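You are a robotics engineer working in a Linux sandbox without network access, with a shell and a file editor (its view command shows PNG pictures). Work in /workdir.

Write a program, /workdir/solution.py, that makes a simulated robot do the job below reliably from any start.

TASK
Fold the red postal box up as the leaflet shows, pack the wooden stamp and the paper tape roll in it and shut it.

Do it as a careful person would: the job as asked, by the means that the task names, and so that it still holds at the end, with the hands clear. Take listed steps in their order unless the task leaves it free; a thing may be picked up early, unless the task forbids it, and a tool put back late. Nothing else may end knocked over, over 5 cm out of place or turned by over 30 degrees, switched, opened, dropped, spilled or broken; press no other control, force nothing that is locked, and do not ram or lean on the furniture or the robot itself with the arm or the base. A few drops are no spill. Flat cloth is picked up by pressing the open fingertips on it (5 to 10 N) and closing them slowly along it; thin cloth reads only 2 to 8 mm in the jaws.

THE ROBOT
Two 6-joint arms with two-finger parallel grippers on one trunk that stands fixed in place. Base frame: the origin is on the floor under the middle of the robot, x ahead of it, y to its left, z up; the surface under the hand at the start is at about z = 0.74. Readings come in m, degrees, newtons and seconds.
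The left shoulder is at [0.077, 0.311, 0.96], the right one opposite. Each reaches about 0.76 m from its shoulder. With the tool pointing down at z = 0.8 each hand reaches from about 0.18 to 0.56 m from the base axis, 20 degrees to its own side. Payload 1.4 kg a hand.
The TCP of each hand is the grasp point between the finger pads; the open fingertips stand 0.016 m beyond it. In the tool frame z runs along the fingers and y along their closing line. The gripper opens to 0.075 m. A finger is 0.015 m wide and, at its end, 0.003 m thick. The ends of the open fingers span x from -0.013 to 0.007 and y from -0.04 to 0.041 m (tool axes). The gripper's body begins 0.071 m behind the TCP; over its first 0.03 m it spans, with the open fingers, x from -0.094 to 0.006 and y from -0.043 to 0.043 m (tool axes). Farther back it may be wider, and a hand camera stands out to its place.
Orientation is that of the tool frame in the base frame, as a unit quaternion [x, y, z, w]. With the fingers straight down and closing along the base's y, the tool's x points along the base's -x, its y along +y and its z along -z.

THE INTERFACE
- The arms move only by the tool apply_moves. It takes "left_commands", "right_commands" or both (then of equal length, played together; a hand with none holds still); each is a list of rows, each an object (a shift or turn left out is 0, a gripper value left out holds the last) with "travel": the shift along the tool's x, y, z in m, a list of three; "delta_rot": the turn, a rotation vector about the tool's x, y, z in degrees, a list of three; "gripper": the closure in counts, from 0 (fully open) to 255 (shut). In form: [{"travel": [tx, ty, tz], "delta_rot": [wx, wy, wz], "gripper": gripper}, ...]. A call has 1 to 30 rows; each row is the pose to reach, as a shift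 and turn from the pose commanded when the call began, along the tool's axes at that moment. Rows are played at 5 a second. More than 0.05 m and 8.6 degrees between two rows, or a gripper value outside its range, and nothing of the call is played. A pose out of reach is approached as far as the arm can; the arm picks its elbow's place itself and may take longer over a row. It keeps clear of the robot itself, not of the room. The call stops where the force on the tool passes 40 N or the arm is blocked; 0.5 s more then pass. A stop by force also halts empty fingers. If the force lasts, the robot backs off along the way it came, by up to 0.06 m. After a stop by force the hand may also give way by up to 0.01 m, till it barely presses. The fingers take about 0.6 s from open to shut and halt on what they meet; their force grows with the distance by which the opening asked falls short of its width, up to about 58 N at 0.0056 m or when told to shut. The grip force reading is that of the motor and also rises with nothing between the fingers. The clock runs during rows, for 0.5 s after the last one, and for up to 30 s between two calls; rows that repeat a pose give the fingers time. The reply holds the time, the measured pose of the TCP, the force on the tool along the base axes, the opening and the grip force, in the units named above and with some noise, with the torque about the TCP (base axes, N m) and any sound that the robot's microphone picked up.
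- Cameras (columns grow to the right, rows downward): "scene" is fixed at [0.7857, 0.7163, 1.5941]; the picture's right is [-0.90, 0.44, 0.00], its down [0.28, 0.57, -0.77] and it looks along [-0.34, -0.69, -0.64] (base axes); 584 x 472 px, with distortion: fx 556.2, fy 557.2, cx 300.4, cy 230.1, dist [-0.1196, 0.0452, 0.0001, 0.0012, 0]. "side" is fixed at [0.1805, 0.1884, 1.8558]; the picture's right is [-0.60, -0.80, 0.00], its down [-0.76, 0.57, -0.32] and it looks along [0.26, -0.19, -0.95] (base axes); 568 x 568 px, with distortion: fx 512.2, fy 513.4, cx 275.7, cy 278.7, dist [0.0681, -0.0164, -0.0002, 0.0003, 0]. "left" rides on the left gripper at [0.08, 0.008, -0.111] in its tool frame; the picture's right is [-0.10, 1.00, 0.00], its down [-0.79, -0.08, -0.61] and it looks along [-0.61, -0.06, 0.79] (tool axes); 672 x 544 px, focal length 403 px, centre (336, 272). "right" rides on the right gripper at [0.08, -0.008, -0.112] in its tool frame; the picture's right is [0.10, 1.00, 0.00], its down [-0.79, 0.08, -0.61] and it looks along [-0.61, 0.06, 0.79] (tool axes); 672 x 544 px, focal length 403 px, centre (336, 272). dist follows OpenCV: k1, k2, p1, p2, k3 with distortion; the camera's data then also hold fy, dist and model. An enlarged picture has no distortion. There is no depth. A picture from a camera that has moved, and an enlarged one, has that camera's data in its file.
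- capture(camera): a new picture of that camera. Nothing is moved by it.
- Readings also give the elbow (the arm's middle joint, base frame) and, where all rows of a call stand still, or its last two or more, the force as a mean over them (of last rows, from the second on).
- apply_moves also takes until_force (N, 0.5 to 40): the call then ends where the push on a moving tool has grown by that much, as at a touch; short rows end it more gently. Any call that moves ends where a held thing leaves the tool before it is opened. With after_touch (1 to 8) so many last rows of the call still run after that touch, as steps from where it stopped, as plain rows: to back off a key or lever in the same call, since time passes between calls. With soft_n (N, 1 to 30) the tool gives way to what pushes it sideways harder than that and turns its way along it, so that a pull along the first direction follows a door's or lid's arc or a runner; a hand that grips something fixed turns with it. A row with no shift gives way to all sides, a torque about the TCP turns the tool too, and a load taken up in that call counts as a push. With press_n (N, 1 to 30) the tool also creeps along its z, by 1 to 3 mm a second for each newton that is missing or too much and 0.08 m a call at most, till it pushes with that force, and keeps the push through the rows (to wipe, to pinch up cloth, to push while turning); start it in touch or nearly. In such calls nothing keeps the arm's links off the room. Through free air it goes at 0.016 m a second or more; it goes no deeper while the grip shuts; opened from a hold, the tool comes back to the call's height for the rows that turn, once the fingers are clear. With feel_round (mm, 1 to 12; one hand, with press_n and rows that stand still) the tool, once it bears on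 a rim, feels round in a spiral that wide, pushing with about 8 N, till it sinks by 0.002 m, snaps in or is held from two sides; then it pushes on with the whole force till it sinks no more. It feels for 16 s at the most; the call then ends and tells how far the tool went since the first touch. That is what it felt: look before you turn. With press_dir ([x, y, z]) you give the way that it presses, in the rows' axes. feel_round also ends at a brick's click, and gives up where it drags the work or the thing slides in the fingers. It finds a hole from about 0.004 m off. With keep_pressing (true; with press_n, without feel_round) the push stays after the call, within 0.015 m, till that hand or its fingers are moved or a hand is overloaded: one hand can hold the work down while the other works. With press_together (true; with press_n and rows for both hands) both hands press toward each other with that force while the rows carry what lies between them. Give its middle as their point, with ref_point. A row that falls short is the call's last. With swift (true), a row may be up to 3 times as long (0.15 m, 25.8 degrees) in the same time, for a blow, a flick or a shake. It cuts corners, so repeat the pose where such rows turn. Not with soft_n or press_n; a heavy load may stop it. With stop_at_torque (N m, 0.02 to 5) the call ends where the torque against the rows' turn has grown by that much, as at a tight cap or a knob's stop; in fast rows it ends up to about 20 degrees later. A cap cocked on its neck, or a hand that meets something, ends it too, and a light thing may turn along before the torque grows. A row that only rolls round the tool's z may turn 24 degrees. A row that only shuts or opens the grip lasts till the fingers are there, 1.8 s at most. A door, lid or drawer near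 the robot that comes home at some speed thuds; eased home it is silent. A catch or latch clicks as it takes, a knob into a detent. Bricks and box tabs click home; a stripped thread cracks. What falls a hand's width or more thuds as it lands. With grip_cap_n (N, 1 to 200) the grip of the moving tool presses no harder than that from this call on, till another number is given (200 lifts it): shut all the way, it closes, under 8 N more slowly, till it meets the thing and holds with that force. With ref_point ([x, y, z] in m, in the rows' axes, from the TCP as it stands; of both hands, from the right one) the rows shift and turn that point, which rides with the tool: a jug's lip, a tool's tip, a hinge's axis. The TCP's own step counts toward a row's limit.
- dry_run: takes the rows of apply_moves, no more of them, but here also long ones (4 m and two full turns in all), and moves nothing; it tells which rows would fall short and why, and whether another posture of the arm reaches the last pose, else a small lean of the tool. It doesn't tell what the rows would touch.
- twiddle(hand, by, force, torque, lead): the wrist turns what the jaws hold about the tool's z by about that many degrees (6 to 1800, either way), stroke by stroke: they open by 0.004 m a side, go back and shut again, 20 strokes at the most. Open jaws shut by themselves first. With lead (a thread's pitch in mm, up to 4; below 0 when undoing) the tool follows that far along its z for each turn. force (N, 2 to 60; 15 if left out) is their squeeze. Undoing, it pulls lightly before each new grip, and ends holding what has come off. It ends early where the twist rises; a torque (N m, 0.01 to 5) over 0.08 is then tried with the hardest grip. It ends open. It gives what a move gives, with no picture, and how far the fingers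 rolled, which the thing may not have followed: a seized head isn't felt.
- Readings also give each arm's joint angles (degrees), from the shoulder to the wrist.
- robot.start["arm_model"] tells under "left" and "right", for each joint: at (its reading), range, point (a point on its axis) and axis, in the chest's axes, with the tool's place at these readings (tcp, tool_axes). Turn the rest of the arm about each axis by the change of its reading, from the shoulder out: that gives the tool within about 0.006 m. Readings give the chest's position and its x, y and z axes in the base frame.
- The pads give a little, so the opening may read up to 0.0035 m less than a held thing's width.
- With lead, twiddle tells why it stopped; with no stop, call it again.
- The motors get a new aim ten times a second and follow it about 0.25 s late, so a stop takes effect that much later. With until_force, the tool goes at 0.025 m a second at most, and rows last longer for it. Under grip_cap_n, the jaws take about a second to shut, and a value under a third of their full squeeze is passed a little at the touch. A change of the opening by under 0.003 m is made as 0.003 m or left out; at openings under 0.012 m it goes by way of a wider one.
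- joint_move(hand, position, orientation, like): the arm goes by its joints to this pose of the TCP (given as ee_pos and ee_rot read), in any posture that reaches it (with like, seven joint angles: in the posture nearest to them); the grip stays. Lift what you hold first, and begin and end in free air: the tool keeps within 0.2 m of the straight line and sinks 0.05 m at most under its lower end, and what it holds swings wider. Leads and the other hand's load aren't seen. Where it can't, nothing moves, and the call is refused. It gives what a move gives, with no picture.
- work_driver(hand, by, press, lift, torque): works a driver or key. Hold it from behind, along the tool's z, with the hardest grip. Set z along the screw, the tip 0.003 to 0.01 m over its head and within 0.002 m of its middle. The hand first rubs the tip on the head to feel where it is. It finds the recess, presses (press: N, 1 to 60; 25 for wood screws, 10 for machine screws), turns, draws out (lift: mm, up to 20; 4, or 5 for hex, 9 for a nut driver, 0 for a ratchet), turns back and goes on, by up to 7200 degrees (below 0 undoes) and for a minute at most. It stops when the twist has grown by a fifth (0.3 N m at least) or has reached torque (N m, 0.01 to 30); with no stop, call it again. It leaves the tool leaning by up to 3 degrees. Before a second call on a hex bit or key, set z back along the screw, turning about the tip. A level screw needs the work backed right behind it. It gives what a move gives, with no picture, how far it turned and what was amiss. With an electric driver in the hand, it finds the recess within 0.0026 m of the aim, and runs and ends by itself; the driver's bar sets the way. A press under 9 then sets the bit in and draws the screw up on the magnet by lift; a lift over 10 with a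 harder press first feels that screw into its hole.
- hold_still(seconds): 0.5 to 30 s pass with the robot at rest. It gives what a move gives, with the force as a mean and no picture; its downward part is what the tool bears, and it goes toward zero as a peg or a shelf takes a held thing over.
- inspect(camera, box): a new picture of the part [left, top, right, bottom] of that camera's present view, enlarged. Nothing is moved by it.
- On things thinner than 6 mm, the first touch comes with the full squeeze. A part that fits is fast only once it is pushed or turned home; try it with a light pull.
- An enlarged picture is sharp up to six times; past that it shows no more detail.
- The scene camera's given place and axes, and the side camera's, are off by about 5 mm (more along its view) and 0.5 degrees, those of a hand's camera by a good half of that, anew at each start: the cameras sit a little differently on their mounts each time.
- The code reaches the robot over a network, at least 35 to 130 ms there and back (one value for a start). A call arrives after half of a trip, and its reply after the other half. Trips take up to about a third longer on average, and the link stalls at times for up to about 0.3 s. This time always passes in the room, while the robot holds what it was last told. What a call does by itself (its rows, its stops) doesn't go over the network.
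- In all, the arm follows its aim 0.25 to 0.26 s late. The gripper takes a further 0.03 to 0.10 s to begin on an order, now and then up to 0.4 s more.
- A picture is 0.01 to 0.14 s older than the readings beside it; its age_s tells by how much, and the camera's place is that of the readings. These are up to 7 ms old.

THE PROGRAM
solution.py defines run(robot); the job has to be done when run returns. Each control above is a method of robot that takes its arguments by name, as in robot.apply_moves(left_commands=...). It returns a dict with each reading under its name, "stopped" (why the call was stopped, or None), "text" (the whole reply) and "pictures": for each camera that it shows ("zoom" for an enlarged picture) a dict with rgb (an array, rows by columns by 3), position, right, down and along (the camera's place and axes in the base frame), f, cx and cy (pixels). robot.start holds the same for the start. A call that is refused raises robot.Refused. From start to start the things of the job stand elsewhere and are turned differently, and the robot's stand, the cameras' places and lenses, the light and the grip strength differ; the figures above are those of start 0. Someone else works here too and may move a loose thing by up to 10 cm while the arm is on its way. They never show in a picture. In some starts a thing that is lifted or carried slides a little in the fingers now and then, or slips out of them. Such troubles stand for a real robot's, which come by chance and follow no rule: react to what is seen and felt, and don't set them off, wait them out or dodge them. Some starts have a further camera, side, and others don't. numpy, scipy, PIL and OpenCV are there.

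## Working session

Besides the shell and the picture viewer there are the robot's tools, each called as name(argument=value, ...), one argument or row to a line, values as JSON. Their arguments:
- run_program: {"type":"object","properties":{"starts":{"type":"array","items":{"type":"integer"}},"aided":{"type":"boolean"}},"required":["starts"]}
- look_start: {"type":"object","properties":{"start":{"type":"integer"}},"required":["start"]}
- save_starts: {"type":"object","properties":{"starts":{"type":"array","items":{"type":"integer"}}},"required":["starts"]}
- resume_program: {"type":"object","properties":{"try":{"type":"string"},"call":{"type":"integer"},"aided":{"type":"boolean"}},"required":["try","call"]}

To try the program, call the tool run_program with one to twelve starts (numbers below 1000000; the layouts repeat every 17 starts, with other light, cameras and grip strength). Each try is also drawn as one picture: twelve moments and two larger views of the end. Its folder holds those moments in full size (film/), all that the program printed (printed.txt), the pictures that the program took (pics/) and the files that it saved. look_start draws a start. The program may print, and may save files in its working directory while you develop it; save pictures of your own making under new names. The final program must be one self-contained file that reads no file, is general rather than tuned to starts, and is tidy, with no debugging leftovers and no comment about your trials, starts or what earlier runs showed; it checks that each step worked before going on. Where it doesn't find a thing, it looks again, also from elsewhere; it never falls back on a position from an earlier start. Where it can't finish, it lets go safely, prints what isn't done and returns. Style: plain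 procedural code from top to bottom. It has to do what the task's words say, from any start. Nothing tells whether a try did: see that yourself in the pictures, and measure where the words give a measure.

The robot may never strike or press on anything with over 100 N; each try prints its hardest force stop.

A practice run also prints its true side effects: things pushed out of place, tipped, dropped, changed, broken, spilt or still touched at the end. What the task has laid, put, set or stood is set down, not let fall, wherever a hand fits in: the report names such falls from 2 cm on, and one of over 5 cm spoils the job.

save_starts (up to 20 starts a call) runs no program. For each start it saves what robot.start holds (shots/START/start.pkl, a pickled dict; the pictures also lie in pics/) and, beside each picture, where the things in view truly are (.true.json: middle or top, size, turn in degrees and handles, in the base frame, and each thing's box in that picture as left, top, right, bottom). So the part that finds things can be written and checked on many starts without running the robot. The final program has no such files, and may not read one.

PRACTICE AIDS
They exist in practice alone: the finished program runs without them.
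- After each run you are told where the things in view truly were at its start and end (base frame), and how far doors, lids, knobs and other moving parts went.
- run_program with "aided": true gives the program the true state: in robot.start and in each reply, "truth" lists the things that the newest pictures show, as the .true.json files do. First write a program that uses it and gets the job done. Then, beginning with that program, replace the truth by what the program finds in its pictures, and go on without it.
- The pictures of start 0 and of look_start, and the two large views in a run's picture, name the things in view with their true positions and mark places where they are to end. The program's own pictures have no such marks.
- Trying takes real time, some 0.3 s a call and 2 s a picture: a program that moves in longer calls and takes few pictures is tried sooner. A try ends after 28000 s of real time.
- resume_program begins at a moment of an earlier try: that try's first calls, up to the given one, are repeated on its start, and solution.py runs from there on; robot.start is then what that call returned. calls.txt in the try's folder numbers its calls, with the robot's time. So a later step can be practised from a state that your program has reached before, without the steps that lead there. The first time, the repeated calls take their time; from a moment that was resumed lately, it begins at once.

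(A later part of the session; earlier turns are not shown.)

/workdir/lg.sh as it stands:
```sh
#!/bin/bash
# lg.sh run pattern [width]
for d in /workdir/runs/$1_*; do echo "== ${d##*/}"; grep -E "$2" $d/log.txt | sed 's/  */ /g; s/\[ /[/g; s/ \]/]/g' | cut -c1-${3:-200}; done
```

run_program(
  starts=[16,29,21,31,26,18],
  aided=true,
)

```text
start 16: the program ran to its end; ended at 435 s after 234 calls; force stops 0; side effects: none; picture: runs/052_start16/film.png
truly, at the start (base frame, m): red postal box middle [0.377, -0.122, 0.741], turned -127.0 degrees; wooden stamp middle [0.347, 0.123, 0.749], turned 2.0 degrees; red postal box inside top [0.379, -0.123, 0.743], turned -127.0 degrees; paper tape roll middle [0.34, -0.365, 0.749], turned 88.0 degrees; red postal box inner wall middle [0.259, -0.034, 0.741], turned to 0.0 degrees (shut 90.0, open 0.0); red postal box wall top middle [0.28, -0.051, 0.741], turned to -0.0 degrees (shut 90.0, open 0.0); red postal box front wall middle [0.302, -0.067, 0.741], turned to -0.0 degrees (shut 90.0, open 0.0); red postal box left front ear middle [0.364, 0.019, 0.741], turned to -0.0 degrees (shut 90.0, open 0.0); red postal box right back ear middle [0.389, -0.262, 0.741], turned to 0.0 degrees (shut 90.0, open 0.0); red postal box right side middle [0.314, -0.207, 0.741], turned to -0.0 degrees (shut 90.0, open 0.0); red postal box right front ear middle [0.238, -0.151, 0.741], turned to -0.0 degrees (shut 90.0, open 0.0); red postal box left side middle [0.44, -0.037, 0.741], turned to -0.0 degrees (shut 90.0, open 0.0); red postal box right lid wing middle [0.469, -0.308, 0.741], turned to 0.0 degrees (shut 90.0, open 0.0); red postal box back wall middle [0.452, -0.178, 0.741], turned to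 -0.0 degrees (shut 90.0, open 0.0); red postal box lid middle [0.523, -0.23, 0.741], turned to 0.0 degrees (shut 90.0, open 0.0); red postal box left back ear middle [0.514, -0.093, 0.741], turned to 0.0 degrees (shut 90.0, open 0.0)
truly, at the end (base frame, m): red postal box middle [0.389, -0.063, 0.742], turned -92.0 degrees; wooden stamp middle [0.325, 0.227, 0.749], turned -15.0 degrees; red postal box inside top [0.39, -0.063, 0.743], turned -92.0 degrees; paper tape roll middle [0.34, -0.365, 0.749], turned 88.0 degrees; red postal box inner wall middle [0.283, -0.06, 0.807], turned to 29.8 degrees (shut 90.0, open 0.0); red postal box right front ear middle [0.318, -0.12, 0.772], turned to 83.2 degrees (shut 90.0, open 0.0); red postal box right side middle [0.386, -0.15, 0.765], turned to 76.4 degrees (shut 90.0, open 0.0); red postal box wall top middle [0.286, -0.06, 0.781], turned to 7.2 degrees (shut 90.0, open 0.0); red postal box front wall middle [0.304, -0.06, 0.76], turned to 49.3 degrees (shut 90.0, open 0.0); red postal box right back ear middle [0.478, -0.157, 0.764], turned to -8.7 degrees (shut 90.0, open 0.0); red postal box left front ear middle [0.323, 0.001, 0.773], turned to 85.9 degrees (shut 90.0, open 0.0); red postal box left side middle [0.391, 0.026, 0.764], turned to 71.7 degrees (shut 90.0, open 0.0); red postal box back wall middle [0.482, -0.066, 0.742], turned to -0.0 degrees (shut 90.0, open 0.0); red postal box left back ear middle [0.484, 0.029, 0.762], turned to -13.8 degrees (shut 90.0, open 0.0); red postal box right lid wing middle [0.57, -0.163, 0.742], turned to 0.3 degrees (shut 90.0, open 0.0); red postal box lid middle [0.57, -0.068, 0.742], turned to 0.0 degrees (shut 90.0, open 0.0)
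truly, parts that move: red postal box inner wall turns from 90 (shut) to 0 (open) degrees: 0 at the start, 0 to 74.5 on the way, 29.8 at the end; red postal box wall top turns from 90 (shut) to 0 (open) degrees: -0 at the start, -7.6 to 98.3 on the way, 7.2 at the end; red postal box front wall turns from 90 (shut) to 0 (open) degrees: -0 at the start, -0 to 90.6 on the way, 49.3 at the end; red postal box left front ear turns from 90 (shut) to 0 (open) degrees: -0 at the start, -30.9 to 154.7 on the way, 85.9 at the end; red postal box right back ear turns from 90 (shut) to 0 (open) degrees: 0 at the start, -25.5 to 0.1 on the way, -8.7 at the end; red postal box right side turns from 90 (shut) to 0 (open) degrees: -0 at the start, -0.1 to 145.3 on the way, 76.4 at the end; red postal box right front ear turns from 90 (shut) to 0 (open) degrees: -0 at the start, -25.5 to 152.8 on the way, 83.2 at the end; red postal box left side turns from 90 (shut) to 0 (open) degrees: -0 at the start, -0.1 to 147.4 on the way, 71.7 at the end

start 29: the program ran to its end; ended at 436 s after 239 calls; force stops 0; side effects: none; picture: runs/052_start29/film.png
truly, at the start (base frame, m): red postal box middle [0.376, -0.19, 0.741], turned -80.0 degrees; wooden stamp middle [0.394, 0.104, 0.749], turned -7.0 degrees; red postal box inside top [0.378, -0.19, 0.743], turned -80.0 degrees; paper tape roll middle [0.38, -0.372, 0.749], turned 86.0 degrees; red postal box right front ear middle [0.302, -0.311, 0.741], turned to -0.0 degrees (shut 90.0, open 0.0); red postal box wall top middle [0.257, -0.212, 0.741], turned to -0.0 degrees (shut 90.0, open 0.0); red postal box front wall middle [0.284, -0.207, 0.741], turned to -0.0 degrees (shut 90.0, open 0.0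); red postal box inner wall middle [0.231, -0.217, 0.741], turned to 0.0 degrees (shut 90.0, open 0.0); red postal box right side middle [0.395, -0.294, 0.741], turned to -0.0 degrees (shut 90.0, open 0.0); red postal box left front ear middle [0.264, -0.104, 0.741], turned to -0.0 degrees (shut 90.0, open 0.0); red postal box right back ear middle [0.486, -0.277, 0.741], turned to 0.0 degrees (shut 90.0, open 0.0); red postal box left side middle [0.357, -0.086, 0.741], turned to -0.0 degrees (shut 90.0, open 0.0); red postal box back wall middle [0.468, -0.173, 0.741], turned to -0.0 degrees (shut 90.0, open 0.0); red postal box left back ear middle [0.448, -0.07, 0.741], turned to 0.0 degrees (shut 90.0, open 0.0); red postal box right lid wing middle [0.574, -0.25, 0.741], turned to 0.0 degrees (shut 90.0, open 0.0); red postal box lid middle [0.554, -0.158, 0.741], turned to 0.0 degrees (shut 90.0, open 0.0)
truly, at the end (base frame, m): red postal box middle [0.399, -0.08, 0.742], turned -97.0 degrees; wooden stamp middle [0.379, 0.216, 0.749], turned -15.0 degrees; red postal box inside top [0.401, -0.08, 0.743], turned -97.0 degrees; paper tape roll middle [0.368, -0.398, 0.749], turned 80.0 degrees; red postal box inner wall middle [0.296, -0.067, 0.808], turned to 31.9 degrees (shut 90.0, open 0.0); red postal box right front ear middle [0.322, -0.133, 0.774], turned to 81.2 degrees (shut 90.0, open 0.0); red postal box right side middle [0.388, -0.169, 0.765], turned to 71.3 degrees (shut 90.0, open 0.0); red postal box wall top middle [0.298, -0.067, 0.781], turned to 7.3 degrees (shut 90.0, open 0.0); red postal box front wall middle [0.315, -0.07, 0.76], turned to 50.0 degrees (shut 90.0, open 0.0); red postal box right back ear middle [0.479, -0.185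, 0.763], turned to -12.7 degrees (shut 90.0, open 0.0); red postal box left front ear middle [0.339, -0.009, 0.774], turned to 84.2 degrees (shut 90.0, open 0.0); red postal box left side middle [0.41, 0.009, 0.764], turned to 69.4 degrees (shut 90.0, open 0.0); red postal box back wall middle [0.492, -0.091, 0.742], turned to -0.4 degrees (shut 90.0, open 0.0); red postal box left back ear middle [0.502, 0.002, 0.763], turned to -10.1 degrees (shut 90.0, open 0.0); red postal box right lid wing middle [0.57, -0.197, 0.742], turned to 0.1 degrees (shut 90.0, open 0.0); red postal box lid middle [0.579, -0.102, 0.741], turned to 0.3 degrees (shut 90.0, open 0.0)
truly, parts that move: red postal box right front ear turns from 90 (shut) to 0 (open) degrees: -0 at the start, -27.9 to 154.2 on the way, 81.2 at the end; red postal box wall top turns from 90 (shut) to 0 (open) degrees: -0 at the start, -9 to 98.3 on the way, 7.3 at the end; red postal box front wall turns from 90 (shut) to 0 (open) degrees: -0 at the start, -0 to 90.6 on the way, 50 at the end; red postal box inner wall turns from 90 (shut) to 0 (open) degrees: 0 at the start, 0 to 81.1 on the way, 31.9 at the end; red postal box right side turns from 90 (shut) to 0 (open) degrees: -0 at the start, -0.2 to 146.5 on the way, 71.3 at the end; red postal box left front ear turns from 90 (shut) to 0 (open) degrees: -0 at the start, -26.5 to 149.7 on the way, 84.2 at the end; red postal box right back ear turns from 90 (shut) to 0 (open) degrees: 0 at the start, -27.9 to 0 on the way, -12.7 at the end; red postal box left side turns from 90 (shut) to 0 (open) degrees: -0 at the start, -0.1 to 145.7 on the way, 69.4 at the end

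start 21: the program ran to its end; ended at 389 s after 205 calls; force stops 0; side effects: none; picture: runs/052_start21/film.png
truly, at the start (base frame, m): red postal box middle [0.45, -0.014, 0.741], turned -72.0 degrees; wooden stamp middle [0.509, 0.265, 0.749], turned 17.0 degrees; red postal box inside top [0.452, -0.014, 0.743], turned -72.0 degrees; paper tape roll middle [0.497, -0.227, 0.749], turned 88.0 degrees; red postal box right front ear middle [0.393, -0.144, 0.741], turned to -0.0 degrees (shut 90.0, open 0.0); red postal box right side middle [0.483, -0.115, 0.741], turned to -0.0 degrees (shut 90.0, open 0.0); red postal box wall top middle [0.336, -0.053, 0.741], turned to -0.0 degrees (shut 90.0, open 0.0); red postal box front wall middle [0.361, -0.044, 0.741], turned to -0.0 degrees (shut 90.0, open 0.0); red postal box inner wall middle [0.31, -0.061, 0.741], turned to -0.0 degrees (shut 90.0, open 0.0); red postal box left front ear middle [0.326, 0.056, 0.741], turned to -0.0 degrees (shut 90.0, open 0.0); red postal box left side middle [0.416, 0.086, 0.741], turned to -0.0 degrees (shut 90.0, open 0.0); red postal box right back ear middle [0.571, -0.085, 0.741], turned to 0.0 degrees (shut 90.0, open 0.0); red postal box back wall middle [0.538, 0.015, 0.741], turned to -0.0 degrees (shut 90.0, open 0.0); red postal box left back ear middle [0.504, 0.115, 0.741], turned to 0.0 degrees (shut 90.0, open 0.0); red postal box right lid wing middle [0.655, -0.046, 0.741], turned to 0.0 degrees (shut 90.0, open 0.0); red postal box lid middle [0.622, 0.043, 0.741], turned to -0.0 degrees (shut 90.0, open 0.0)
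truly, at the end (base frame, m): red postal box middle [0.407, -0.072, 0.742], turned -94.0 degrees; wooden stamp middle [0.509, 0.265, 0.749], turned 17.0 degrees; red postal box inside top [0.409, -0.073, 0.743], turned -94.0 degrees; paper tape roll middle [0.497, -0.227, 0.749], turned 88.0 degrees; red postal box right front ear middle [0.332, -0.129, 0.774], turned to 81.1 degrees (shut 90.0, open 0.0); red postal box inner wall middle [0.301, -0.065, 0.808], turned to 27.2 degrees (shut 90.0, open 0.0); red postal box right side middle [0.4, -0.162, 0.764], turned to 70.6 degrees (shut 90.0, open 0.0); red postal box wall top middle [0.305, -0.065, 0.781], turned to 6.6 degrees (shut 90.0, open 0.0); red postal box front wall middle [0.323, -0.066, 0.76], turned to 49.9 degrees (shut 90.0, open 0.0); red postal box right back ear middle [0.492, -0.173, 0.762], turned to -11.4 degrees (shut 90.0, open 0.0); red postal box left front ear middle [0.344, -0.004, 0.775], turned to 85.8 degrees (shut 90.0, open 0.0); red postal box left side middle [0.414, 0.018, 0.764], turned to 68.1 degrees (shut 90.0, open 0.0); red postal box back wall middle [0.5, -0.079, 0.742], turned to -0.0 degrees (shut 90.0, open 0.0); red postal box left back ear middle [0.506, 0.015, 0.762], turned to -9.1 degrees (shut 90.0, open 0.0); red postal box right lid wing middle [0.584, -0.181, 0.742], turned to 0.1 degrees (shut 90.0, open 0.0); red postal box lid middle [0.588, -0.086, 0.742], turned to 0.0 degrees (shut 90.0, open 0.0)
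truly, parts that move: red postal box right front ear turns from 90 (shut) to 0 (open) degrees: -0 at the start, -27.9 to 152.8 on the way, 81.1 at the end; red postal box right side turns from 90 (shut) to 0 (open) degrees: -0 at the start, -0.1 to 146.5 on the way, 70.6 at the end; red postal box wall top turns from 90 (shut) to 0 (open) degrees: -0 at the start, -9 to 98.3 on the way, 6.6 at the end; red postal box front wall turns from 90 (shut) to 0 (open) degrees: -0 at the start, -0 to 90.6 on the way, 49.9 at the end; red postal box inner wall turns from 90 (shut) to 0 (open) degrees: -0 at the start, -0 to 71.3 on the way, 27.2 at the end; red postal box left front ear turns from 90 (shut) to 0 (open) degrees: -0 at the start, -24.3 to 152 on the way, 85.8 at the end; red postal box left side turns from 90 (shut) to 0 (open) degrees: -0 at the start, -0 to 144.9 on the way, 68.1 at the end; red postal box right back ear turns from 90 (shut) to 0 (open) degrees: 0 at the start, -27.9 to 0 on the way, -11.4 at the end

start 31: the program ran to its end; ended at 469 s after 244 calls; force stops 0; side effects: none; picture: runs/052_start31/film.png
truly, at the start (base frame, m): red postal box middle [0.296, 0.003, 0.741], turned -89.0 degrees; wooden stamp middle [0.328, 0.204, 0.749], turned 24.0 degrees; red postal box inside top [0.298, 0.003, 0.743], turned -89.0 degrees; paper tape roll middle [0.352, -0.279, 0.749], turned 60.0 degrees; red postal box right back ear middle [0.39, -0.101, 0.741], turned to 0.0 degrees (shut 90.0, open 0.0); red postal box right side middle [0.297, -0.103, 0.741], turned to -0.0 degrees (shut 90.0, open 0.0); red postal box right lid wing middle [0.481, -0.09, 0.741], turned to 0.0 degrees (shut 90.0, open 0.0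); red postal box right front ear middle [0.203, -0.104, 0.741], turned to -0.0 degrees (shut 90.0, open 0.0); red postal box back wall middle [0.389, 0.004, 0.741], turned to -0.0 degrees (shut 90.0, open 0.0); red postal box lid middle [0.477, 0.005, 0.741], turned to -0.0 degrees (shut 90.0, open 0.0); red postal box front wall middle [0.203, 0.001, 0.741], turned to -0.0 degrees (shut 90.0, open 0.0); red postal box wall top middle [0.175, 0.001, 0.741], turned to -0.0 degrees (shut 90.0, open 0.0); red postal box lid flap middle [0.561, 0.006, 0.741], turned to 0.0 degrees (shut 90.0, open 0.0); red postal box inner wall middle [0.148, 0.001, 0.741], turned to -0.0 degrees (shut 90.0, open 0.0); red postal box left back ear middle [0.387, 0.11, 0.741], turned to 0.0 degrees (shut 90.0, open 0.0); red postal box left side middle [0.294, 0.108, 0.741], turned to -0.0 degrees (shut 90.0, open 0.0)
truly, at the end (base frame, m): red postal box middle [0.388, -0.083, 0.742], turned -98.0 degrees; wooden stamp middle [0.328, 0.204, 0.749], turned 24.0 degrees; red postal box inside top [0.39, -0.083, 0.743], turned -98.0 degrees; paper tape roll middle [0.352, -0.279, 0.749], turned 60.0 degrees; red postal box right front ear middle [0.309, -0.135, 0.774], turned to 80.0 degrees (shut 90.0, open 0.0); red postal box inner wall middle [0.285, -0.069, 0.808], turned to 38.9 degrees (shut 90.0, open 0.0); red postal box right side middle [0.376, -0.172, 0.764], turned to 70.1 degrees (shut 90.0, open 0.0); red postal box wall top middle [0.287, -0.069, 0.781], turned to 1.6 degrees (shut 90.0, open 0.0); red postal box right back ear middle [0.466, -0.189, 0.763], turned to -9.8 degrees (shut 90.0, open 0.0); red postal box front wall middle [0.304, -0.072, 0.76], turned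 to 50.6 degrees (shut 90.0, open 0.0); red postal box left front ear middle [0.33, -0.007, 0.777], turned to 86.2 degrees (shut 90.0, open 0.0); red postal box left side middle [0.401, 0.009, 0.763], turned to 60.7 degrees (shut 90.0, open 0.0); red postal box back wall middle [0.48, -0.096, 0.742], turned to -0.1 degrees (shut 90.0, open 0.0); red postal box right lid wing middle [0.557, -0.202, 0.742], turned to 0.5 degrees (shut 90.0, open 0.0); red postal box left back ear middle [0.493, 0.0, 0.761], turned to -8.4 degrees (shut 90.0, open 0.0); red postal box lid middle [0.567, -0.108, 0.742], turned to 0.0 degrees (shut 90.0, open 0.0)
truly, parts that move: red postal box right back ear turns from 90 (shut) to 0 (open) degrees: 0 at the start, -24.5 to 0 on the way, -9.8 at the end; red postal box right side turns from 90 (shut) to 0 (open) degrees: -0 at the start, -0.1 to 145 on the way, 70.1 at the end; red postal box right lid wing turns from 90 (shut) to 0 (open) degrees: 0 at the start, 0 to 0.5 on the way, 0.5 at the end; red postal box right front ear turns from 90 (shut) to 0 (open) degrees: -0 at the start, -24.5 to 154.1 on the way, 80 at the end; red postal box back wall turns from 90 (shut) to 0 (open) degrees: -0 at the start, -3.2 to 1.5 on the way, -0.1 at the end; red postal box lid turns from 90 (shut) to 0 (open) degrees: -0 at the start, -2.6 to 1.7 on the way, 0 at the end; red postal box front wall turns from 90 (shut) to 0 (open) degrees: -0 at the start, -0 to 90.6 on the way, 50.6 at the end; red postal box wall top turns from 90 (shut) to 0 (open) degrees: -0 at the start, -17.7 to 98.5 on the way, 1.6 at the end

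start 26: the program ran to its end; ended at 429 s after 223 calls; force stops 1, the hardest at 40 N; side effects: none; picture: runs/052_start26/film.png
truly, at the start (base frame, m): red postal box middle [0.446, -0.043, 0.741], turned -103.0 degrees; wooden stamp middle [0.469, 0.207, 0.749], turned -33.0 degrees; red postal box inside top [0.447, -0.043, 0.743], turned -103.0 degrees; paper tape roll middle [0.451, -0.231, 0.749], turned 103.0 degrees; red postal box left front ear middle [0.378, 0.082, 0.741], turned to -0.0 degrees (shut 90.0, open 0.0); red postal box right front ear middle [0.329, -0.124, 0.741], turned to -0.0 degrees (shut 90.0, open 0.0)
truly, at the end (base frame, m): red postal box middle [0.385, -0.092, 0.742], turned -97.0 degrees; wooden stamp middle [0.469, 0.207, 0.749], turned -33.0 degrees; red postal box inside top [0.387, -0.092, 0.743], turned -97.0 degrees; paper tape roll middle [0.451, -0.231, 0.749], turned 103.0 degrees; red postal box inner wall middle [0.28, -0.08, 0.807], turned to 28.5 degrees (shut 90.0, open 0.0); red postal box right front ear middle [0.309, -0.144, 0.773], turned to 82.4 degrees (shut 90.0, open 0.0); red postal box right side middle [0.375, -0.18, 0.765], turned to 74.2 degrees (shut 90.0, open 0.0); red postal box wall top middle [0.283, -0.08, 0.781], turned to 7.7 degrees (shut 90.0, open 0.0); red postal box front wall middle [0.301, -0.082, 0.76], turned to 49.2 degrees (shut 90.0, open 0.0); red postal box right back ear middle [0.465, -0.197, 0.763], turned to -14.2 degrees (shut 90.0, open 0.0); red postal box left front ear middle [0.325, -0.022, 0.774], turned to 86.1 degrees (shut 90.0, open 0.0); red postal box left side middle [0.396, -0.003, 0.764], turned to 69.6 degrees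 (shut 90.0, open 0.0); red postal box back wall middle [0.478, -0.103, 0.742], turned to -0.0 degrees (shut 90.0, open 0.0); red postal box left back ear middle [0.488, -0.008, 0.762], turned to -12.5 degrees (shut 90.0, open 0.0); red postal box right lid wing middle [0.557, -0.208, 0.742], turned to 0.8 degrees (shut 90.0, open 0.0); red postal box lid middle [0.565, -0.113, 0.742], turned to -0.0 degrees (shut 90.0, open 0.0)
truly, parts that move: red postal box left front ear turns from 90 (shut) to 0 (open) degrees: -0 at the start, -27.9 to 152.9 on the way, 86.1 at the end; red postal box right front ear turns from 90 (shut) to 0 (open) degrees: -0 at the start, -31.3 to 154 on the way, 82.4 at the end; red postal box right side turns from 90 (shut) to 0 (open) degrees: -0 at the start, -0.2 to 147.5 on the way, 74.2 at the end; red postal box right back ear turns from 90 (shut) to 0 (open) degrees: 0 at the start, -31.2 to 0 on the way, -14.2 at the end; red postal box front wall turns from 90 (shut) to 0 (open) degrees: -0 at the start, -0 to 90.6 on the way, 49.2 at the end; red postal box wall top turns from 90 (shut) to 0 (open) degrees: -0 at the start, -10.4 to 98 on the way, 7.7 at the end; red postal box left side turns from 90 (shut) to 0 (open) degrees: -0 at the start, -0.2 to 146.7 on the way, 69.6 at the end; red postal box inner wall turns from 90 (shut) to 0 (open) degrees: 0 at the start, 0 to 80.5 on the way, 28.5 at the end

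start 18: the program ran to its end; ended at 456 s after 247 calls; force stops 1, the hardest at 40 N; side effects: none; picture: runs/052_start18/film.png
truly, at the start (base frame, m): red postal box middle [0.317, -0.007, 0.741], turned -92.0 degrees; wooden stamp middle [0.302, 0.176, 0.749], turned 2.0 degrees; red postal box inside top [0.319, -0.008, 0.743], turned -92.0 degrees; paper tape roll middle [0.316, -0.282, 0.749], turned 126.0 degrees; red postal box left side middle [0.32, 0.098, 0.741], turned to -0.0 degrees (shut 90.0, open 0.0); red postal box left back ear middle [0.413, 0.095, 0.741], turned to 0.0 degrees (shut 90.0, open 0.0); red postal box left front ear middle [0.226, 0.101, 0.741], turned to -0.0 degrees (shut 90.0, open 0.0); red postal box back wall middle [0.411, -0.01, 0.741], turned to -0.0 degrees (shut 90.0, open 0.0); red postal box front wall middle [0.224, -0.005, 0.741], turned to -0.0 degrees (shut 90.0, open 0.0); red postal box wall top middle [0.197, -0.004, 0.741], turned to -0.0 degrees (shut 90.0, open 0.0); red postal box inner wall middle [0.17, -0.003, 0.741], turned to 0.0 degrees (shut 90.0, open 0.0); red postal box left lid wing middle [0.504, 0.082, 0.741], turned to 0.0 degrees (shut 90.0, open 0.0); red postal box right side middle [0.314, -0.113, 0.741], turned to -0.0 degrees (shut 90.0, open 0.0); red postal box lid middle [0.499, -0.013, 0.741], turned to 0.0 degrees (shut 90.0, open 0.0); red postal box right front ear middle [0.22, -0.11, 0.741], turned to -0.0 degrees (shut 90.0, open 0.0); red postal box right back ear middle [0.407, -0.116, 0.741], turned to 0.0 degrees (shut 90.0, open 0.0)
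truly, at the end (base frame, m): red postal box middle [0.388, 0.002, 0.742], turned -90.0 degrees; wooden stamp middle [0.332, 0.224, 0.749], turned -16.0 degrees; red postal box inside top [0.389, 0.002, 0.743], turned -90.0 degrees; paper tape roll middle [0.316, -0.282, 0.749], turned 126.0 degrees; red postal box right side middle [0.388, -0.08, 0.766], turned to 87.4 degrees (shut 90.0, open 0.0); red postal box left side middle [0.387, 0.085, 0.766], turned to 86.4 degrees (shut 90.0, open 0.0); red postal box left front ear middle [0.32, 0.056, 0.767], turned to 86.8 degrees (shut 90.0, open 0.0); red postal box right front ear middle [0.32, -0.051, 0.767], turned to 87.0 degrees (shut 90.0, open 0.0); red postal box inner wall middle [0.311, 0.002, 0.796], turned to 45.5 degrees (shut 90.0, open 0.0); red postal box right back ear middle [0.48, -0.086, 0.765], turned to -12.6 degrees (shut 90.0, open 0.0); red postal box wall top middle [0.289, 0.002, 0.782], turned to 55.4 degrees (shut 90.0, open 0.0); red postal box left back ear middle [0.48, 0.09, 0.765], turned to -9.8 degrees (shut 90.0, open 0.0); red postal box front wall middle [0.303, 0.002, 0.76], turned to 50.8 degrees (shut 90.0, open 0.0); red postal box back wall middle [0.481, 0.002, 0.742], turned to 0.0 degrees (shut 90.0, open 0.0); red postal box right lid wing middle [0.572, -0.093, 0.742], turned to 0.4 degrees (shut 90.0, open 0.0); red postal box left lid wing middle [0.572, 0.097, 0.742], turned to 0.1 degrees (shut 90.0, open 0.0)
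truly, parts that move: red postal box left side turns from 90 (shut) to 0 (open) degrees: -0 at the start, -0.1 to 144.9 on the way, 86.4 at the end; red postal box left back ear turns from 90 (shut) to 0 (open) degrees: 0 at the start, -24.4 to 0.1 on the way, -9.8 at the end; red postal box left front ear turns from 90 (shut) to 0 (open) degrees: -0 at the start, -24.4 to 154 on the way, 86.8 at the end; red postal box back wall turns from 90 (shut) to 0 (open) degrees: -0 at the start, -3.2 to 1.5 on the way, 0 at the end; red postal box front wall turns from 90 (shut) to 0 (open) degrees: -0 at the start, -0 to 90.6 on the way, 50.8 at the end; red postal box wall top turns from 90 (shut) to 0 (open) degrees: -0 at the start, -0 to 98.3 on the way, 55.4 at the end; red postal box inner wall turns from 90 (shut) to 0 (open) degrees: 0 at the start, 0 to 80.4 on the way, 45.5 at the end; red postal box left lid wing turns from 90 (shut) to 0 (open) degrees: 0 at the start, 0 to 0.1 on the way, 0.1 at the end
```

```bash
cd /workdir; ./lg.sh 052 'LOOK|FAILED|GAVE|STOPPED|MISS|cal rms|KEY' 150 | grep -v 'KEY heard' | head -130
```

```text
== 052_start16
[20] cal rms [0.55 0.49 0.38 0.05 0.07 0.11] max [0.7 0.85 0.63 0.12 0.12 0.19] 8
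[48] LOOK drag box=0.379,0.007,-2,t0 t 79.9 162
[60] LOOK drag box=0.382,0.010,1,t0 t 98.5 187
[93] cal rms [0.84 0.94 0.54 0.15 0.12 0.14] max [2.27 2.3 1.3 0.31 0.25 0.31] 23
[96] LOOK flat t 160.5 305
[113] LOOK side right box=0.382,0.008,1,t0 Rfrontear=-11 Rside=86 Rbackear=-11 t 207.1 362
[130] LOOK side left box=0.382,0.011,1,t0 Lfrontear=-14 Lside=88 Lbackear=-14 t 253.6 415
[143] LOOK ear right front t 284 451
[156] LOOK ear left front t 314.4 483
[169] LOOK tip_front t 341.5 529
[181] STOPPED stopped in row 3 (right hand): the held thing left the tool; the commanded pose is now the
[201] LOOK roll_over right box=0.374,-0.041,0,t0 Rside=87 innerwall=42 Rfrontear=86 walltop=56 frontwall=51 Lside=88 Lfrontear=86 t 388.4 592
[212] LOOK carry t 405.6 611
[226] FAILED roll_over the inner wall is not in the jaws
[233] LOOK roll_over right box=0.389,-0.063,-2,t0 innerwall=30 Rfrontear=83 Rside=76 walltop=7 frontwall=49 Lfrontear=86 Lside=72 t 434.4 649
[233] GAVE UP roll_over
== 052_start18
[20] cal rms [0.47 0.39 0.59 0.07 0.04 0.19] max [0.8 0.72 1.01 0.11 0.07 0.33] 8
[48] LOOK drag box=0.371,0.003,1,t0 t 78.2 155
[60] LOOK drag t 97 182
[72] LOOK drag box=0.372,0.002,1,t0 t 115.6 208
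[103] cal rms [0.86 0.83 0.64 0.1 0.1 0.18] max [2.15 2.32 1.36 0.18 0.18 0.4] 22
[106] LOOK flat t 174.9 311
[123] LOOK side right box=0.371,0.001,1,t0 Rside=87 Rfrontear=-13 Rbackear=-13 t 221.7 365
[140] LOOK side left Lside=86 Lfrontear=-10 Lbackear=-10 t 268.5 418
[151] LOOK carry box=0.384,0.003,1,t0 t 285.5 441
[164] LOOK ear right front t 316 473
[177] LOOK ear left front t 346.7 507
[190] LOOK tip_front t 373.7 547
[202] STOPPED stopped in row 3 (right hand): the held thing left the tool; the commanded pose is now the
[222] LOOK roll_over right box=0.370,-0.053,0,t0 innerwall=46 Rfrontear=87 walltop=56 frontwall=51 Lside=86 Lfrontear=87 t 421.7 600
[233] LOOK carry t 439.6 623
[237] STOPPED stopped in row 2 (left hand): the force on the tool passed its limit at 40 N (the readings
[237] FAILED roll_over stopped in row 2 (left hand): the force on the tool passed its limit at 40 N (th
[246] LOOK roll_over right box=0.388,0.002,0,t0 t 455.7 640
[246] GAVE UP roll_over
== 052_start21
[20] cal rms [0.45 0.93 0.4 0.04 0.1 0.12] max [0.73 1.41 0.76 0.07 0.19 0.2] 8
[34] LOOK drag box=0.400,-0.005,1,t0 t 55.6 125
[69] cal rms [0.76 1.24 0.58 0.16 0.13 0.14] max [2.31 2.75 1.21 0.3 0.21 0.36] 24
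[72] LOOK flat t 121 267
[89] LOOK side right box=0.400,-0.006,1,t0 Rfrontear=-12 Rside=87 Rbackear=-12 t 168.6 328
[106] LOOK side left box=0.400,-0.005,1,t0 Lfrontear=-10 Lside=86 Lbackear=-10 t 216 386
[119] LOOK ear right front t 246.4 422
[132] LOOK ear left front t 277.7 458
[145] LOOK tip_front t 305.4 498
[157] STOPPED stopped in row 3 (right hand): the held thing left the tool; the commanded pose is now the
[160] FAILED roll_over the inner wall is not in the jaws
[169] LOOK roll_over right box=0.408,-0.014,2,t0 Rfrontear=87 Rside=87 innerwall=36 Lside=86 Lfrontear=86 walltop=56 frontwall=52 t 338.6 548
[180] LOOK carry t 355.6 572
[193] STOPPED stopped in row 3 (right hand): the held thing left the tool; the commanded pose is now the
[195] FAILED roll_over the inner wall is not in the jaws
[204] LOOK roll_over right box=0.407,-0.072,-4,t0 Rfrontear=81 innerwall=27 Rside=71 walltop=7 frontwall=50 Lfrontear=86 Lside=68 t 388.7 613
[204] GAVE UP roll_over
== 052_start26
[20] cal rms [0.68 0.75 0.26 0.07 0.12 0.11] max [1.14 1.13 0.5 0.12 0.19 0.18] 8
[26] STOPPED stopped in row 3 (left hand): the force on the tool passed its limit at 40 N (the readings
[26] FAILED drag stopped in row 3 (left hand): the force on the tool passed its limit at 40 N (th
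[35] LOOK drag box=0.446,-0.043,-13,t0 t 52.4 127
[47] LOOK drag box=0.372,-0.006,0,t0 t 74.5 161
[78] cal rms [0.79 1.05 0.45 0.16 0.16 0.14] max [2.02 2.14 0.81 0.31 0.4 0.27] 22
[81] LOOK flat t 136.8 278
[98] LOOK side right box=0.371,-0.008,0,t0 Rfrontear=-14 Rside=88 Rbackear=-14 t 184.8 333
[115] LOOK side left box=0.371,-0.007,0,t0 Lfrontear=-13 Lside=87 Lbackear=-13 t 232.6 384
[128] LOOK ear right front t 264.1 418
[141] LOOK ear left front t 295.8 451
[154] LOOK tip_front t 323.7 486
[166] STOPPED stopped in row 3 (right hand): the held thing left the tool; the commanded pose is now the
[186] LOOK roll_over right box=0.360,-0.065,-1,t0 innerwall=46 Rfrontear=87 walltop=56 frontwall=52 Lside=88 Lfrontear=87 t 373.9 557
[197] LOOK carry t 392.7 576
[208] STOPPED stopped in row 3 (right hand): the held thing left the tool; the commanded pose is now the
[210] STOPPED stopped in row 2 (right hand): the held thing left the tool; the commanded pose is now the
[213] FAILED roll_over the inner wall is not in the jaws
[222] LOOK roll_over right box=0.385,-0.092,-7,t0 innerwall=28 Rfrontear=82 Rside=74 walltop=8 frontwall=49 Lfrontear=86 Lside=70 t 428.7 615
[222] GAVE UP roll_over
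== 052_start29
[20] cal rms [0.65 1.01 0.23 0.08 0.11 0.07] max [1.37 1.64 0.43 0.2 0.22 0.14] 8
[62] LOOK drag box=0.389,-0.004,0,t0 t 96 187
[95] cal rms [0.82 1.13 0.54 0.2 0.12 0.13] max [2.08 2.71 1.32 0.47 0.26 0.29] 23
[98] LOOK flat t 158.1 308
[115] LOOK side right Rfrontear=-13 Rside=87 Rbackear=-13 t 205.2 366
[132] LOOK side left Lfrontear=-11 Lside=86 Lbackear=-11 t 251.4 417
[145] LOOK ear right front t 281.9 453
[158] LOOK ear left front t 312.3 484
[171] LOOK tip_front t 339 526
[183] STOPPED stopped in row 3 (right hand): the held thing left the tool; the commanded pose is now the
[203] LOOK roll_over right box=0.398,-0.007,-4,t0 Rside=88 Lside=87 Lfrontear=85 Rfrontear=87 innerwall=47 walltop=56 frontwall=52 t 386.4 583
[214] LOOK carry t 403.2 600
[225] STOPPED stopped in row 3 (right hand): the held thing left the tool; the commanded pose is now the
[229] FAILED roll_over the inner wall is not in the jaws
[238] LOOK roll_over right box=0.399,-0.080,-7,t0 innerwall=32 Rfrontear=81 Rside=71 walltop=7 frontwall=50 Lfrontear=84 Lside=69 t 435.8 639
[238] GAVE UP roll_over
== 052_start31
[20] cal rms [0.39 0.34 0.45 0.04 0.05 0.15] max [0.64 0.53 0.82 0.08 0.09 0.26] 8
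[34] LOOK drag box=0.381,-0.002,-1,t0 t 59.6 132
[46] LOOK drag box=0.384,-0.001,-1,t0 t 79 167
[58] LOOK drag box=0.384,0.003,0,t0 t 98.5 193
[91] cal rms [0.81 1.01 0.59 0.1 0.11 0.16] max [2.03 2.5 1.27 0.21 0.21 0.37] 23
[94] LOOK flat t 163 314
[111] LOOK side right Rside=86 Rfrontear=-10 Rbackear=-10 t 210.5 373
[128] LOOK side left box=0.384,0.004,0,t0 Lside=86 Lfrontear=-9 Lbackear=-9 t 258.1 426
[139] LOOK carry box=0.393,-0.001,0,t0 t 275.6 451
[152] LOOK ear right front t 306.8 485
[165] LOOK ear left front t 338 527
[178] LOOK tip_front t 365.8 570
[207] LOOK roll_over right box=0.371,-0.056,1,t0 Rside=86 Rfrontear=87 innerwall=48 walltop=55 frontwall=51 Lside=86 Lfrontear=87 t 413.2 630
[218] LOOK carry t 431.8 652
[230] STOPPED stopped in row 3 (right hand): the held thing left the tool; the commanded pose is now the
[232] STOPPED stopped in row 3 (right hand): the held thing left the tool; the commanded pose is now the
[234] FAILED roll_over the inner wall is not in the jaws
[243] LOOK roll_over right box=0.388,-0.083,-8,t0 Rfrontear=80 innerwall=39 Rside=70 walltop=2 frontwall=51 Lfrontear=86 Lside=61 t 468.8 697
[243] GAVE UP roll_over
```

```bash
cd /workdir; for s in 16 18; do echo == $s; sed -n '/STEP roll/,$p' runs/052_start$s/log.txt | sed 's/  */ /g; s/\[ /[/g; s/ \]/]/g' | cut -c1-220 | head -34; done
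```

```text
== 16
[169] STEP roll
[174] innerwall=4 walltop=5 frontwall=61 r tip [-109.2 -44.6 82.5] lag [8.6 -2.6 5.1] F [-0.4 -0.9 -1.6] op 0.0 [-1. 0.3 -0.6] r=36 n=-1.3
[175] Rfrontear=89 frontwall=88 Lfrontear=89 r tip [-65.4 -41.5 87.8] lag [1.4 0.5 -1.7] F [-4.1 -3.3 -0.2] op 0.0 [-1.2 0.3 -0.4] r=32 n=1.2
[176] innerwall=14 walltop=29 Rfrontear=91 frontwall=91 Rside=86 r tip [-53.6 -43. 77.8] lag [10.2 -0.9 1.3] F [-2.9 0.2 2.5] op 0.0335 [-1.2 0.1 -0.2] r=39 n=2.0
[177] Rfrontear=93 walltop=55 innerwall=12 Lfrontear=92 r tip [-62.8 -43.4 56.] lag [4.2 -1.3 -2.2] F [-1.3 -1.2 4.1] op 0.067 [-1.7 0.3 0.1] r=35 n=2.2
[178] Rfrontear=89 walltop=90 frontwall=85 Rside=89 Lfrontear=89 r tip [-67.4 -43.6 37.1] lag [-2.2 -1.4 -3.8] F [-0.4 -1.3 3.7] op 0.072 [-1.5 0.4 0.6] r=34 n=2.2
[179] walltop=93 Lside=90 innerwall=8 frontwall=90 r tip [-47.2 -46.1 37.7] lag [4.1 -3.9 -4.8] F [-3.9 -3.4 3.1] op 0.0432 [-0.5 0.5 0.6] r=37 n=1.0
[180] walltop=98 innerwall=20 r tip [-49.1 -46.5 31.9] lag [4.2 -4.2 -2.] F [-4.2 -2.2 4.9] op 0.0374 [-0.5 0.5 0.2] r=35 n=0.3
[181] STOPPED stopped in row 3 (right hand): the held thing left the tool; the commanded pose is now the
[182] box=0.380,0.009,1,t0 innerwall=40 r tip [-56. -45.7 26.9] lag [1.6 -3.3 2.3] F [-3.1 -1.8 8.7] op 0.027 [-0.7 0.9 -0.] r=30 n=-0.2
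[183] innerwall=60 r tip [-59.2 -44.8 24.7] lag [6. -3.1 5.4] F [-0.9 -0.7 4.7] op 0.0187 [-1.4 1.3 -0.7] r=27 n=-1.8
[184] walltop=88 innerwall=74 r tip [-59.6 -46. 24.8] lag [7.4 -4.9 6.2] F [-4.4 -0.8 4.6] op 0.0158
[189] 10 box=0.383,0.010,0,t0 frontwall=89 l tip [-64.1 67.1 48.9] lag [1. 4.4 -1.1] F [-0.4 1.6 16.] op 0.0
[190] 20 l tip [-64.3 67. 47.7] lag [0.8 4.2 -2.3] F [-2.1 3.3 26.5] op 0.0
[191] 30 l tip [-65.6 68.9 43.5] lag [-0.5 6.1 -6.5] F [-2.9 2.2 35.5] op 0.0
[198] resync left [-1.4969 0.1553 -2.3807]
[199] resync right [-0.4473 -0.0712 -2.7612]
[201] LOOK roll_over right box=0.374,-0.041,0,t0 Rside=87 innerwall=42 Rfrontear=86 walltop=56 frontwall=51 Lside=88 Lfrontear=86 t 388.4 592
[205] box=0.375,-0.041,0,t1 l tip [10.6 81.1 21.2] lag [0.6 -1.2 -0.6] F [2.1 -0.8 3.] op 0.0022 r tip [9.9 -81.4 22.7] lag [-0.1 0.9 0.9] F [-1.4 0.2 0.1] op 0.0022
[206] box=0.387,0.006,2,t0 l tip [11. 78.9 21.5] lag [1. -3.4 -0.3] F [3.6 -1.5 -1.4] op 0.0022 r tip [7.6 -83.3 20.4] lag [-2.4 -1. -1.4] F [-3.9 -2.2 0.8] op 0.0022
[212] LOOK carry t 405.6 611
[217] innerwall=44 walltop=62 frontwall=61 r tip [-42.4 -40.9 59.] lag [8.6 1.1 1.2] F [-1.9 -1.3 0.1] op 0.0 [-1. -0.1 -0.1] r=47 n=1.2
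[218] Rfrontear=97 innerwall=50 Rside=90 walltop=66 frontwall=74 Lfrontear=94 r tip [-30.2 -41.8 45.3] lag [1.7 0.2 -2.] F [-2.8 -1.1 2.8] op 0.0 [-1.2 -0.2 0.1] r=48 n=0.0
[219] Lside=90 Rfrontear=91 innerwall=61 walltop=59 frontwall=72 Lfrontear=89 r tip [-25.3 -38.4 46.2] lag [24.5 3.6 6.9] F [4.9 0.4 7.3] op 0.0342 [-2.9 -0.4 -0.8] r=38 n=1.9
[220] box=0.386,0.006,1,t0 Rfrontear=87 innerwall=52 walltop=68 frontwall=51 r tip [-45.4 -33.9 52.] lag [22.5 8.2 16.5] F [5.5 0.3 14.1] op 0.067 [-3. -1.4 -2.8] r=19 n=0.6
[221] Rfrontear=80 Lside=88 walltop=56 frontwall=40 innerwall=43 Rside=85 Lfrontear=86 r tip [-106.4 -61.2 17.6] lag [-33.6 -18.7 -14.9] F [2.4 1.6 1.9] op 0.0724 [1. 0.8 -1.] r=-38 n=-8.9
[222] box=0.385,0.006,1,t0 frontwall=56 walltop=48 innerwall=38 Rside=80 r tip [-80.6 -56.2 19.7] lag [-24.4 -13.7 -10.8] F [-6.6 -2.5 2.9] op 0.036 [2.9 1.6 1.3] r=-17 n=21.2
[223] Rfrontear=84 frontwall=67 walltop=33 innerwall=30 r tip [-74.5 -53.7 16.4] lag [-15.7 -11.2 -7.9] F [-3.2 -0.8 4.4] op 0.0281 [1.9 1.3 1.] r=-26 n=24.4
[224] Rfrontear=88 frontwall=82 walltop=10 Lfrontear=89 r tip [-63.7 -50.9 17.5] lag [-2.2 -8.2 -3.8] F [-3. -2.5 7.5] op 0.0223 [2.1 2.3 1.4] r=-31 n=23.6
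[225] frontwall=88 walltop=-5 r tip [-60.9 -49.3 21.] lag [3.5 -6.7 1.7] F [-1.9 0.3 4.6] op 0.0173 [1.7 3. 1.2] r=-30 n=19.2
[226] Rfrontear=90 walltop=-8 frontwall=90 innerwall=15 r tip [-66.6 -50.3 22.9] lag [-0.1 -7.6 4.3] F [-0.8 0.8 4.] op 0.005
[226] ABORT the inner wall is not in the jaws
[226] FAILED roll_over the inner wall is not in the jaws
[231] KEY heard thud
== 18
[190] STEP roll
[195] innerwall=4 walltop=5 frontwall=62 r tip [-107.2 -44.9 84.1] lag [10.7 -2.9 6.9] F [-2. -2.1 -0.1] op 0.0 [-1.3 0.4 -0.8] r=37 n=-0.7
[196] Rfrontear=89 frontwall=88 Lfrontear=89 r tip [-65.8 -43.2 87.5] lag [1.1 -0.9 -2.] F [-3.8 -1.4 0.2] op 0.0 [-1.4 0.5 -0.6] r=32 n=1.2
[197] innerwall=14 walltop=27 frontwall=91 Lfrontear=91 r tip [-54.4 -43.4 78.5] lag [9.5 -1.2 2.] F [-4.4 -1. 1.3] op 0.0337 [-1.1 0.1 -0.2] r=39 n=2.5
[198] Rfrontear=92 walltop=52 Lfrontear=93 r tip [-60.1 -43.8 58.8] lag [7.1 -1.3 0.5] F [0.3 1.1 4.5] op 0.067 [-2. 0.3 -0.3] r=38 n=2.5
[199] Rfrontear=89 walltop=90 Lside=89 frontwall=84 innerwall=12 Rside=89 Lfrontear=89 r tip [-68.5 -45. 37.2] lag [-3.1 -2.4 -3.7] F [-0.8 -2.1 6.2] op 0.0722 [-1.6 0.6 0.1] r=34 n=2.2
[200] walltop=94 innerwall=8 frontwall=90 r tip [-46.9 -46.7 37.3] lag [4.6 -4.1 -5.3] F [-3.6 -1.7 2.1] op 0.0422 [-0.6 0.5 0.6] r=36 n=0.5
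[201] walltop=98 innerwall=20 r tip [-48.2 -46.6 31.5] lag [5.6 -4.2 -2.5] F [-5.6 -1. 5.5] op 0.0377 [-0.7 0.5 0.3] r=37 n=-0.0
[202] STOPPED stopped in row 3 (right hand): the held thing left the tool; the commanded pose is now the
[203] box=0.381,0.002,1,t0 innerwall=43 r tip [-55.5 -45.2 25.1] lag [2.7 -2.7 0.5] F [-2.6 -2. 6.7] op 0.027 [-1. 0.8 0.2] r=31 n=-1.0
[204] walltop=92 innerwall=68 r tip [-59.4 -44.8 23.8] lag [4.8 -3.5 4.5] F [-0.7 1. 4.2] op 0.0178 [-1.6 1.3 -0.3] r=28 n=-2.3
[205] walltop=83 innerwall=80 r tip [-59.6 -45.8 24.1] lag [7.4 -4. 5.5] F [-2.7 -0.8 5.4] op 0.0152
[210] 10 box=0.384,0.004,0,t0 walltop=85 frontwall=89 l tip [-62.5 67.4 48.9] lag [2.6 5.4 -1.1] F [-0.2 2.2 16.3] op 0.0
[211] 20 l tip [-62.4 68.2 47.9] lag [2.7 6.2 -2.1] F [0.2 2.1 25.1] op 0.0
[212] 30 l tip [-66.2 70.3 42.8] lag [-1. 8.2 -7.2] F [-1.3 2.2 34.2] op 0.0
[219] resync left [1.5024 -1.1729 -1.5448]
[220] resync right [0.9551 0.5454 -5.6237]
[222] LOOK roll_over right box=0.370,-0.053,0,t0 innerwall=46 Rfrontear=87 walltop=56 frontwall=51 Lside=86 Lfrontear=87 t 421.7 600
[226] box=0.371,-0.053,0,t0 Rside=87 l tip [9.5 81.2 21.3] lag [-0.5 -1.1 -0.5] F [-1.4 2. 1.1] op 0.0019 r tip [10.4 -81.5 22.3] lag [0.4 0.8 0.5] F [-2.6 -0.5 1.5] op 0.0019
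[227] box=0.388,0.001,0,t0 l tip [9.1 77.9 21.6] lag [-0.9 -4.4 -0.2] F [3.3 -2. -0.5] op 0.0019 r tip [6.8 -83.7 22.5] lag [-3.2 -1.4 0.7] F [-3.3 -1.6 0.9] op 0.0019
[233] LOOK carry t 439.6 623
[237] STOPPED stopped in row 2 (left hand): the force on the tool passed its limit at 40 N (the readings
[237] FAILED roll_over stopped in row 2 (left hand): the force on the tool passed its limit at 40 N (th
[243] resync left [2.9505 -1.5664 -0.3448]
[244] resync right [0.3551 -0.3546 -3.7237]
[246] LOOK roll_over right box=0.388,0.002,0,t0 t 455.7 640
[246] ABORT roll_over
[246] GAVE UP roll_over
```

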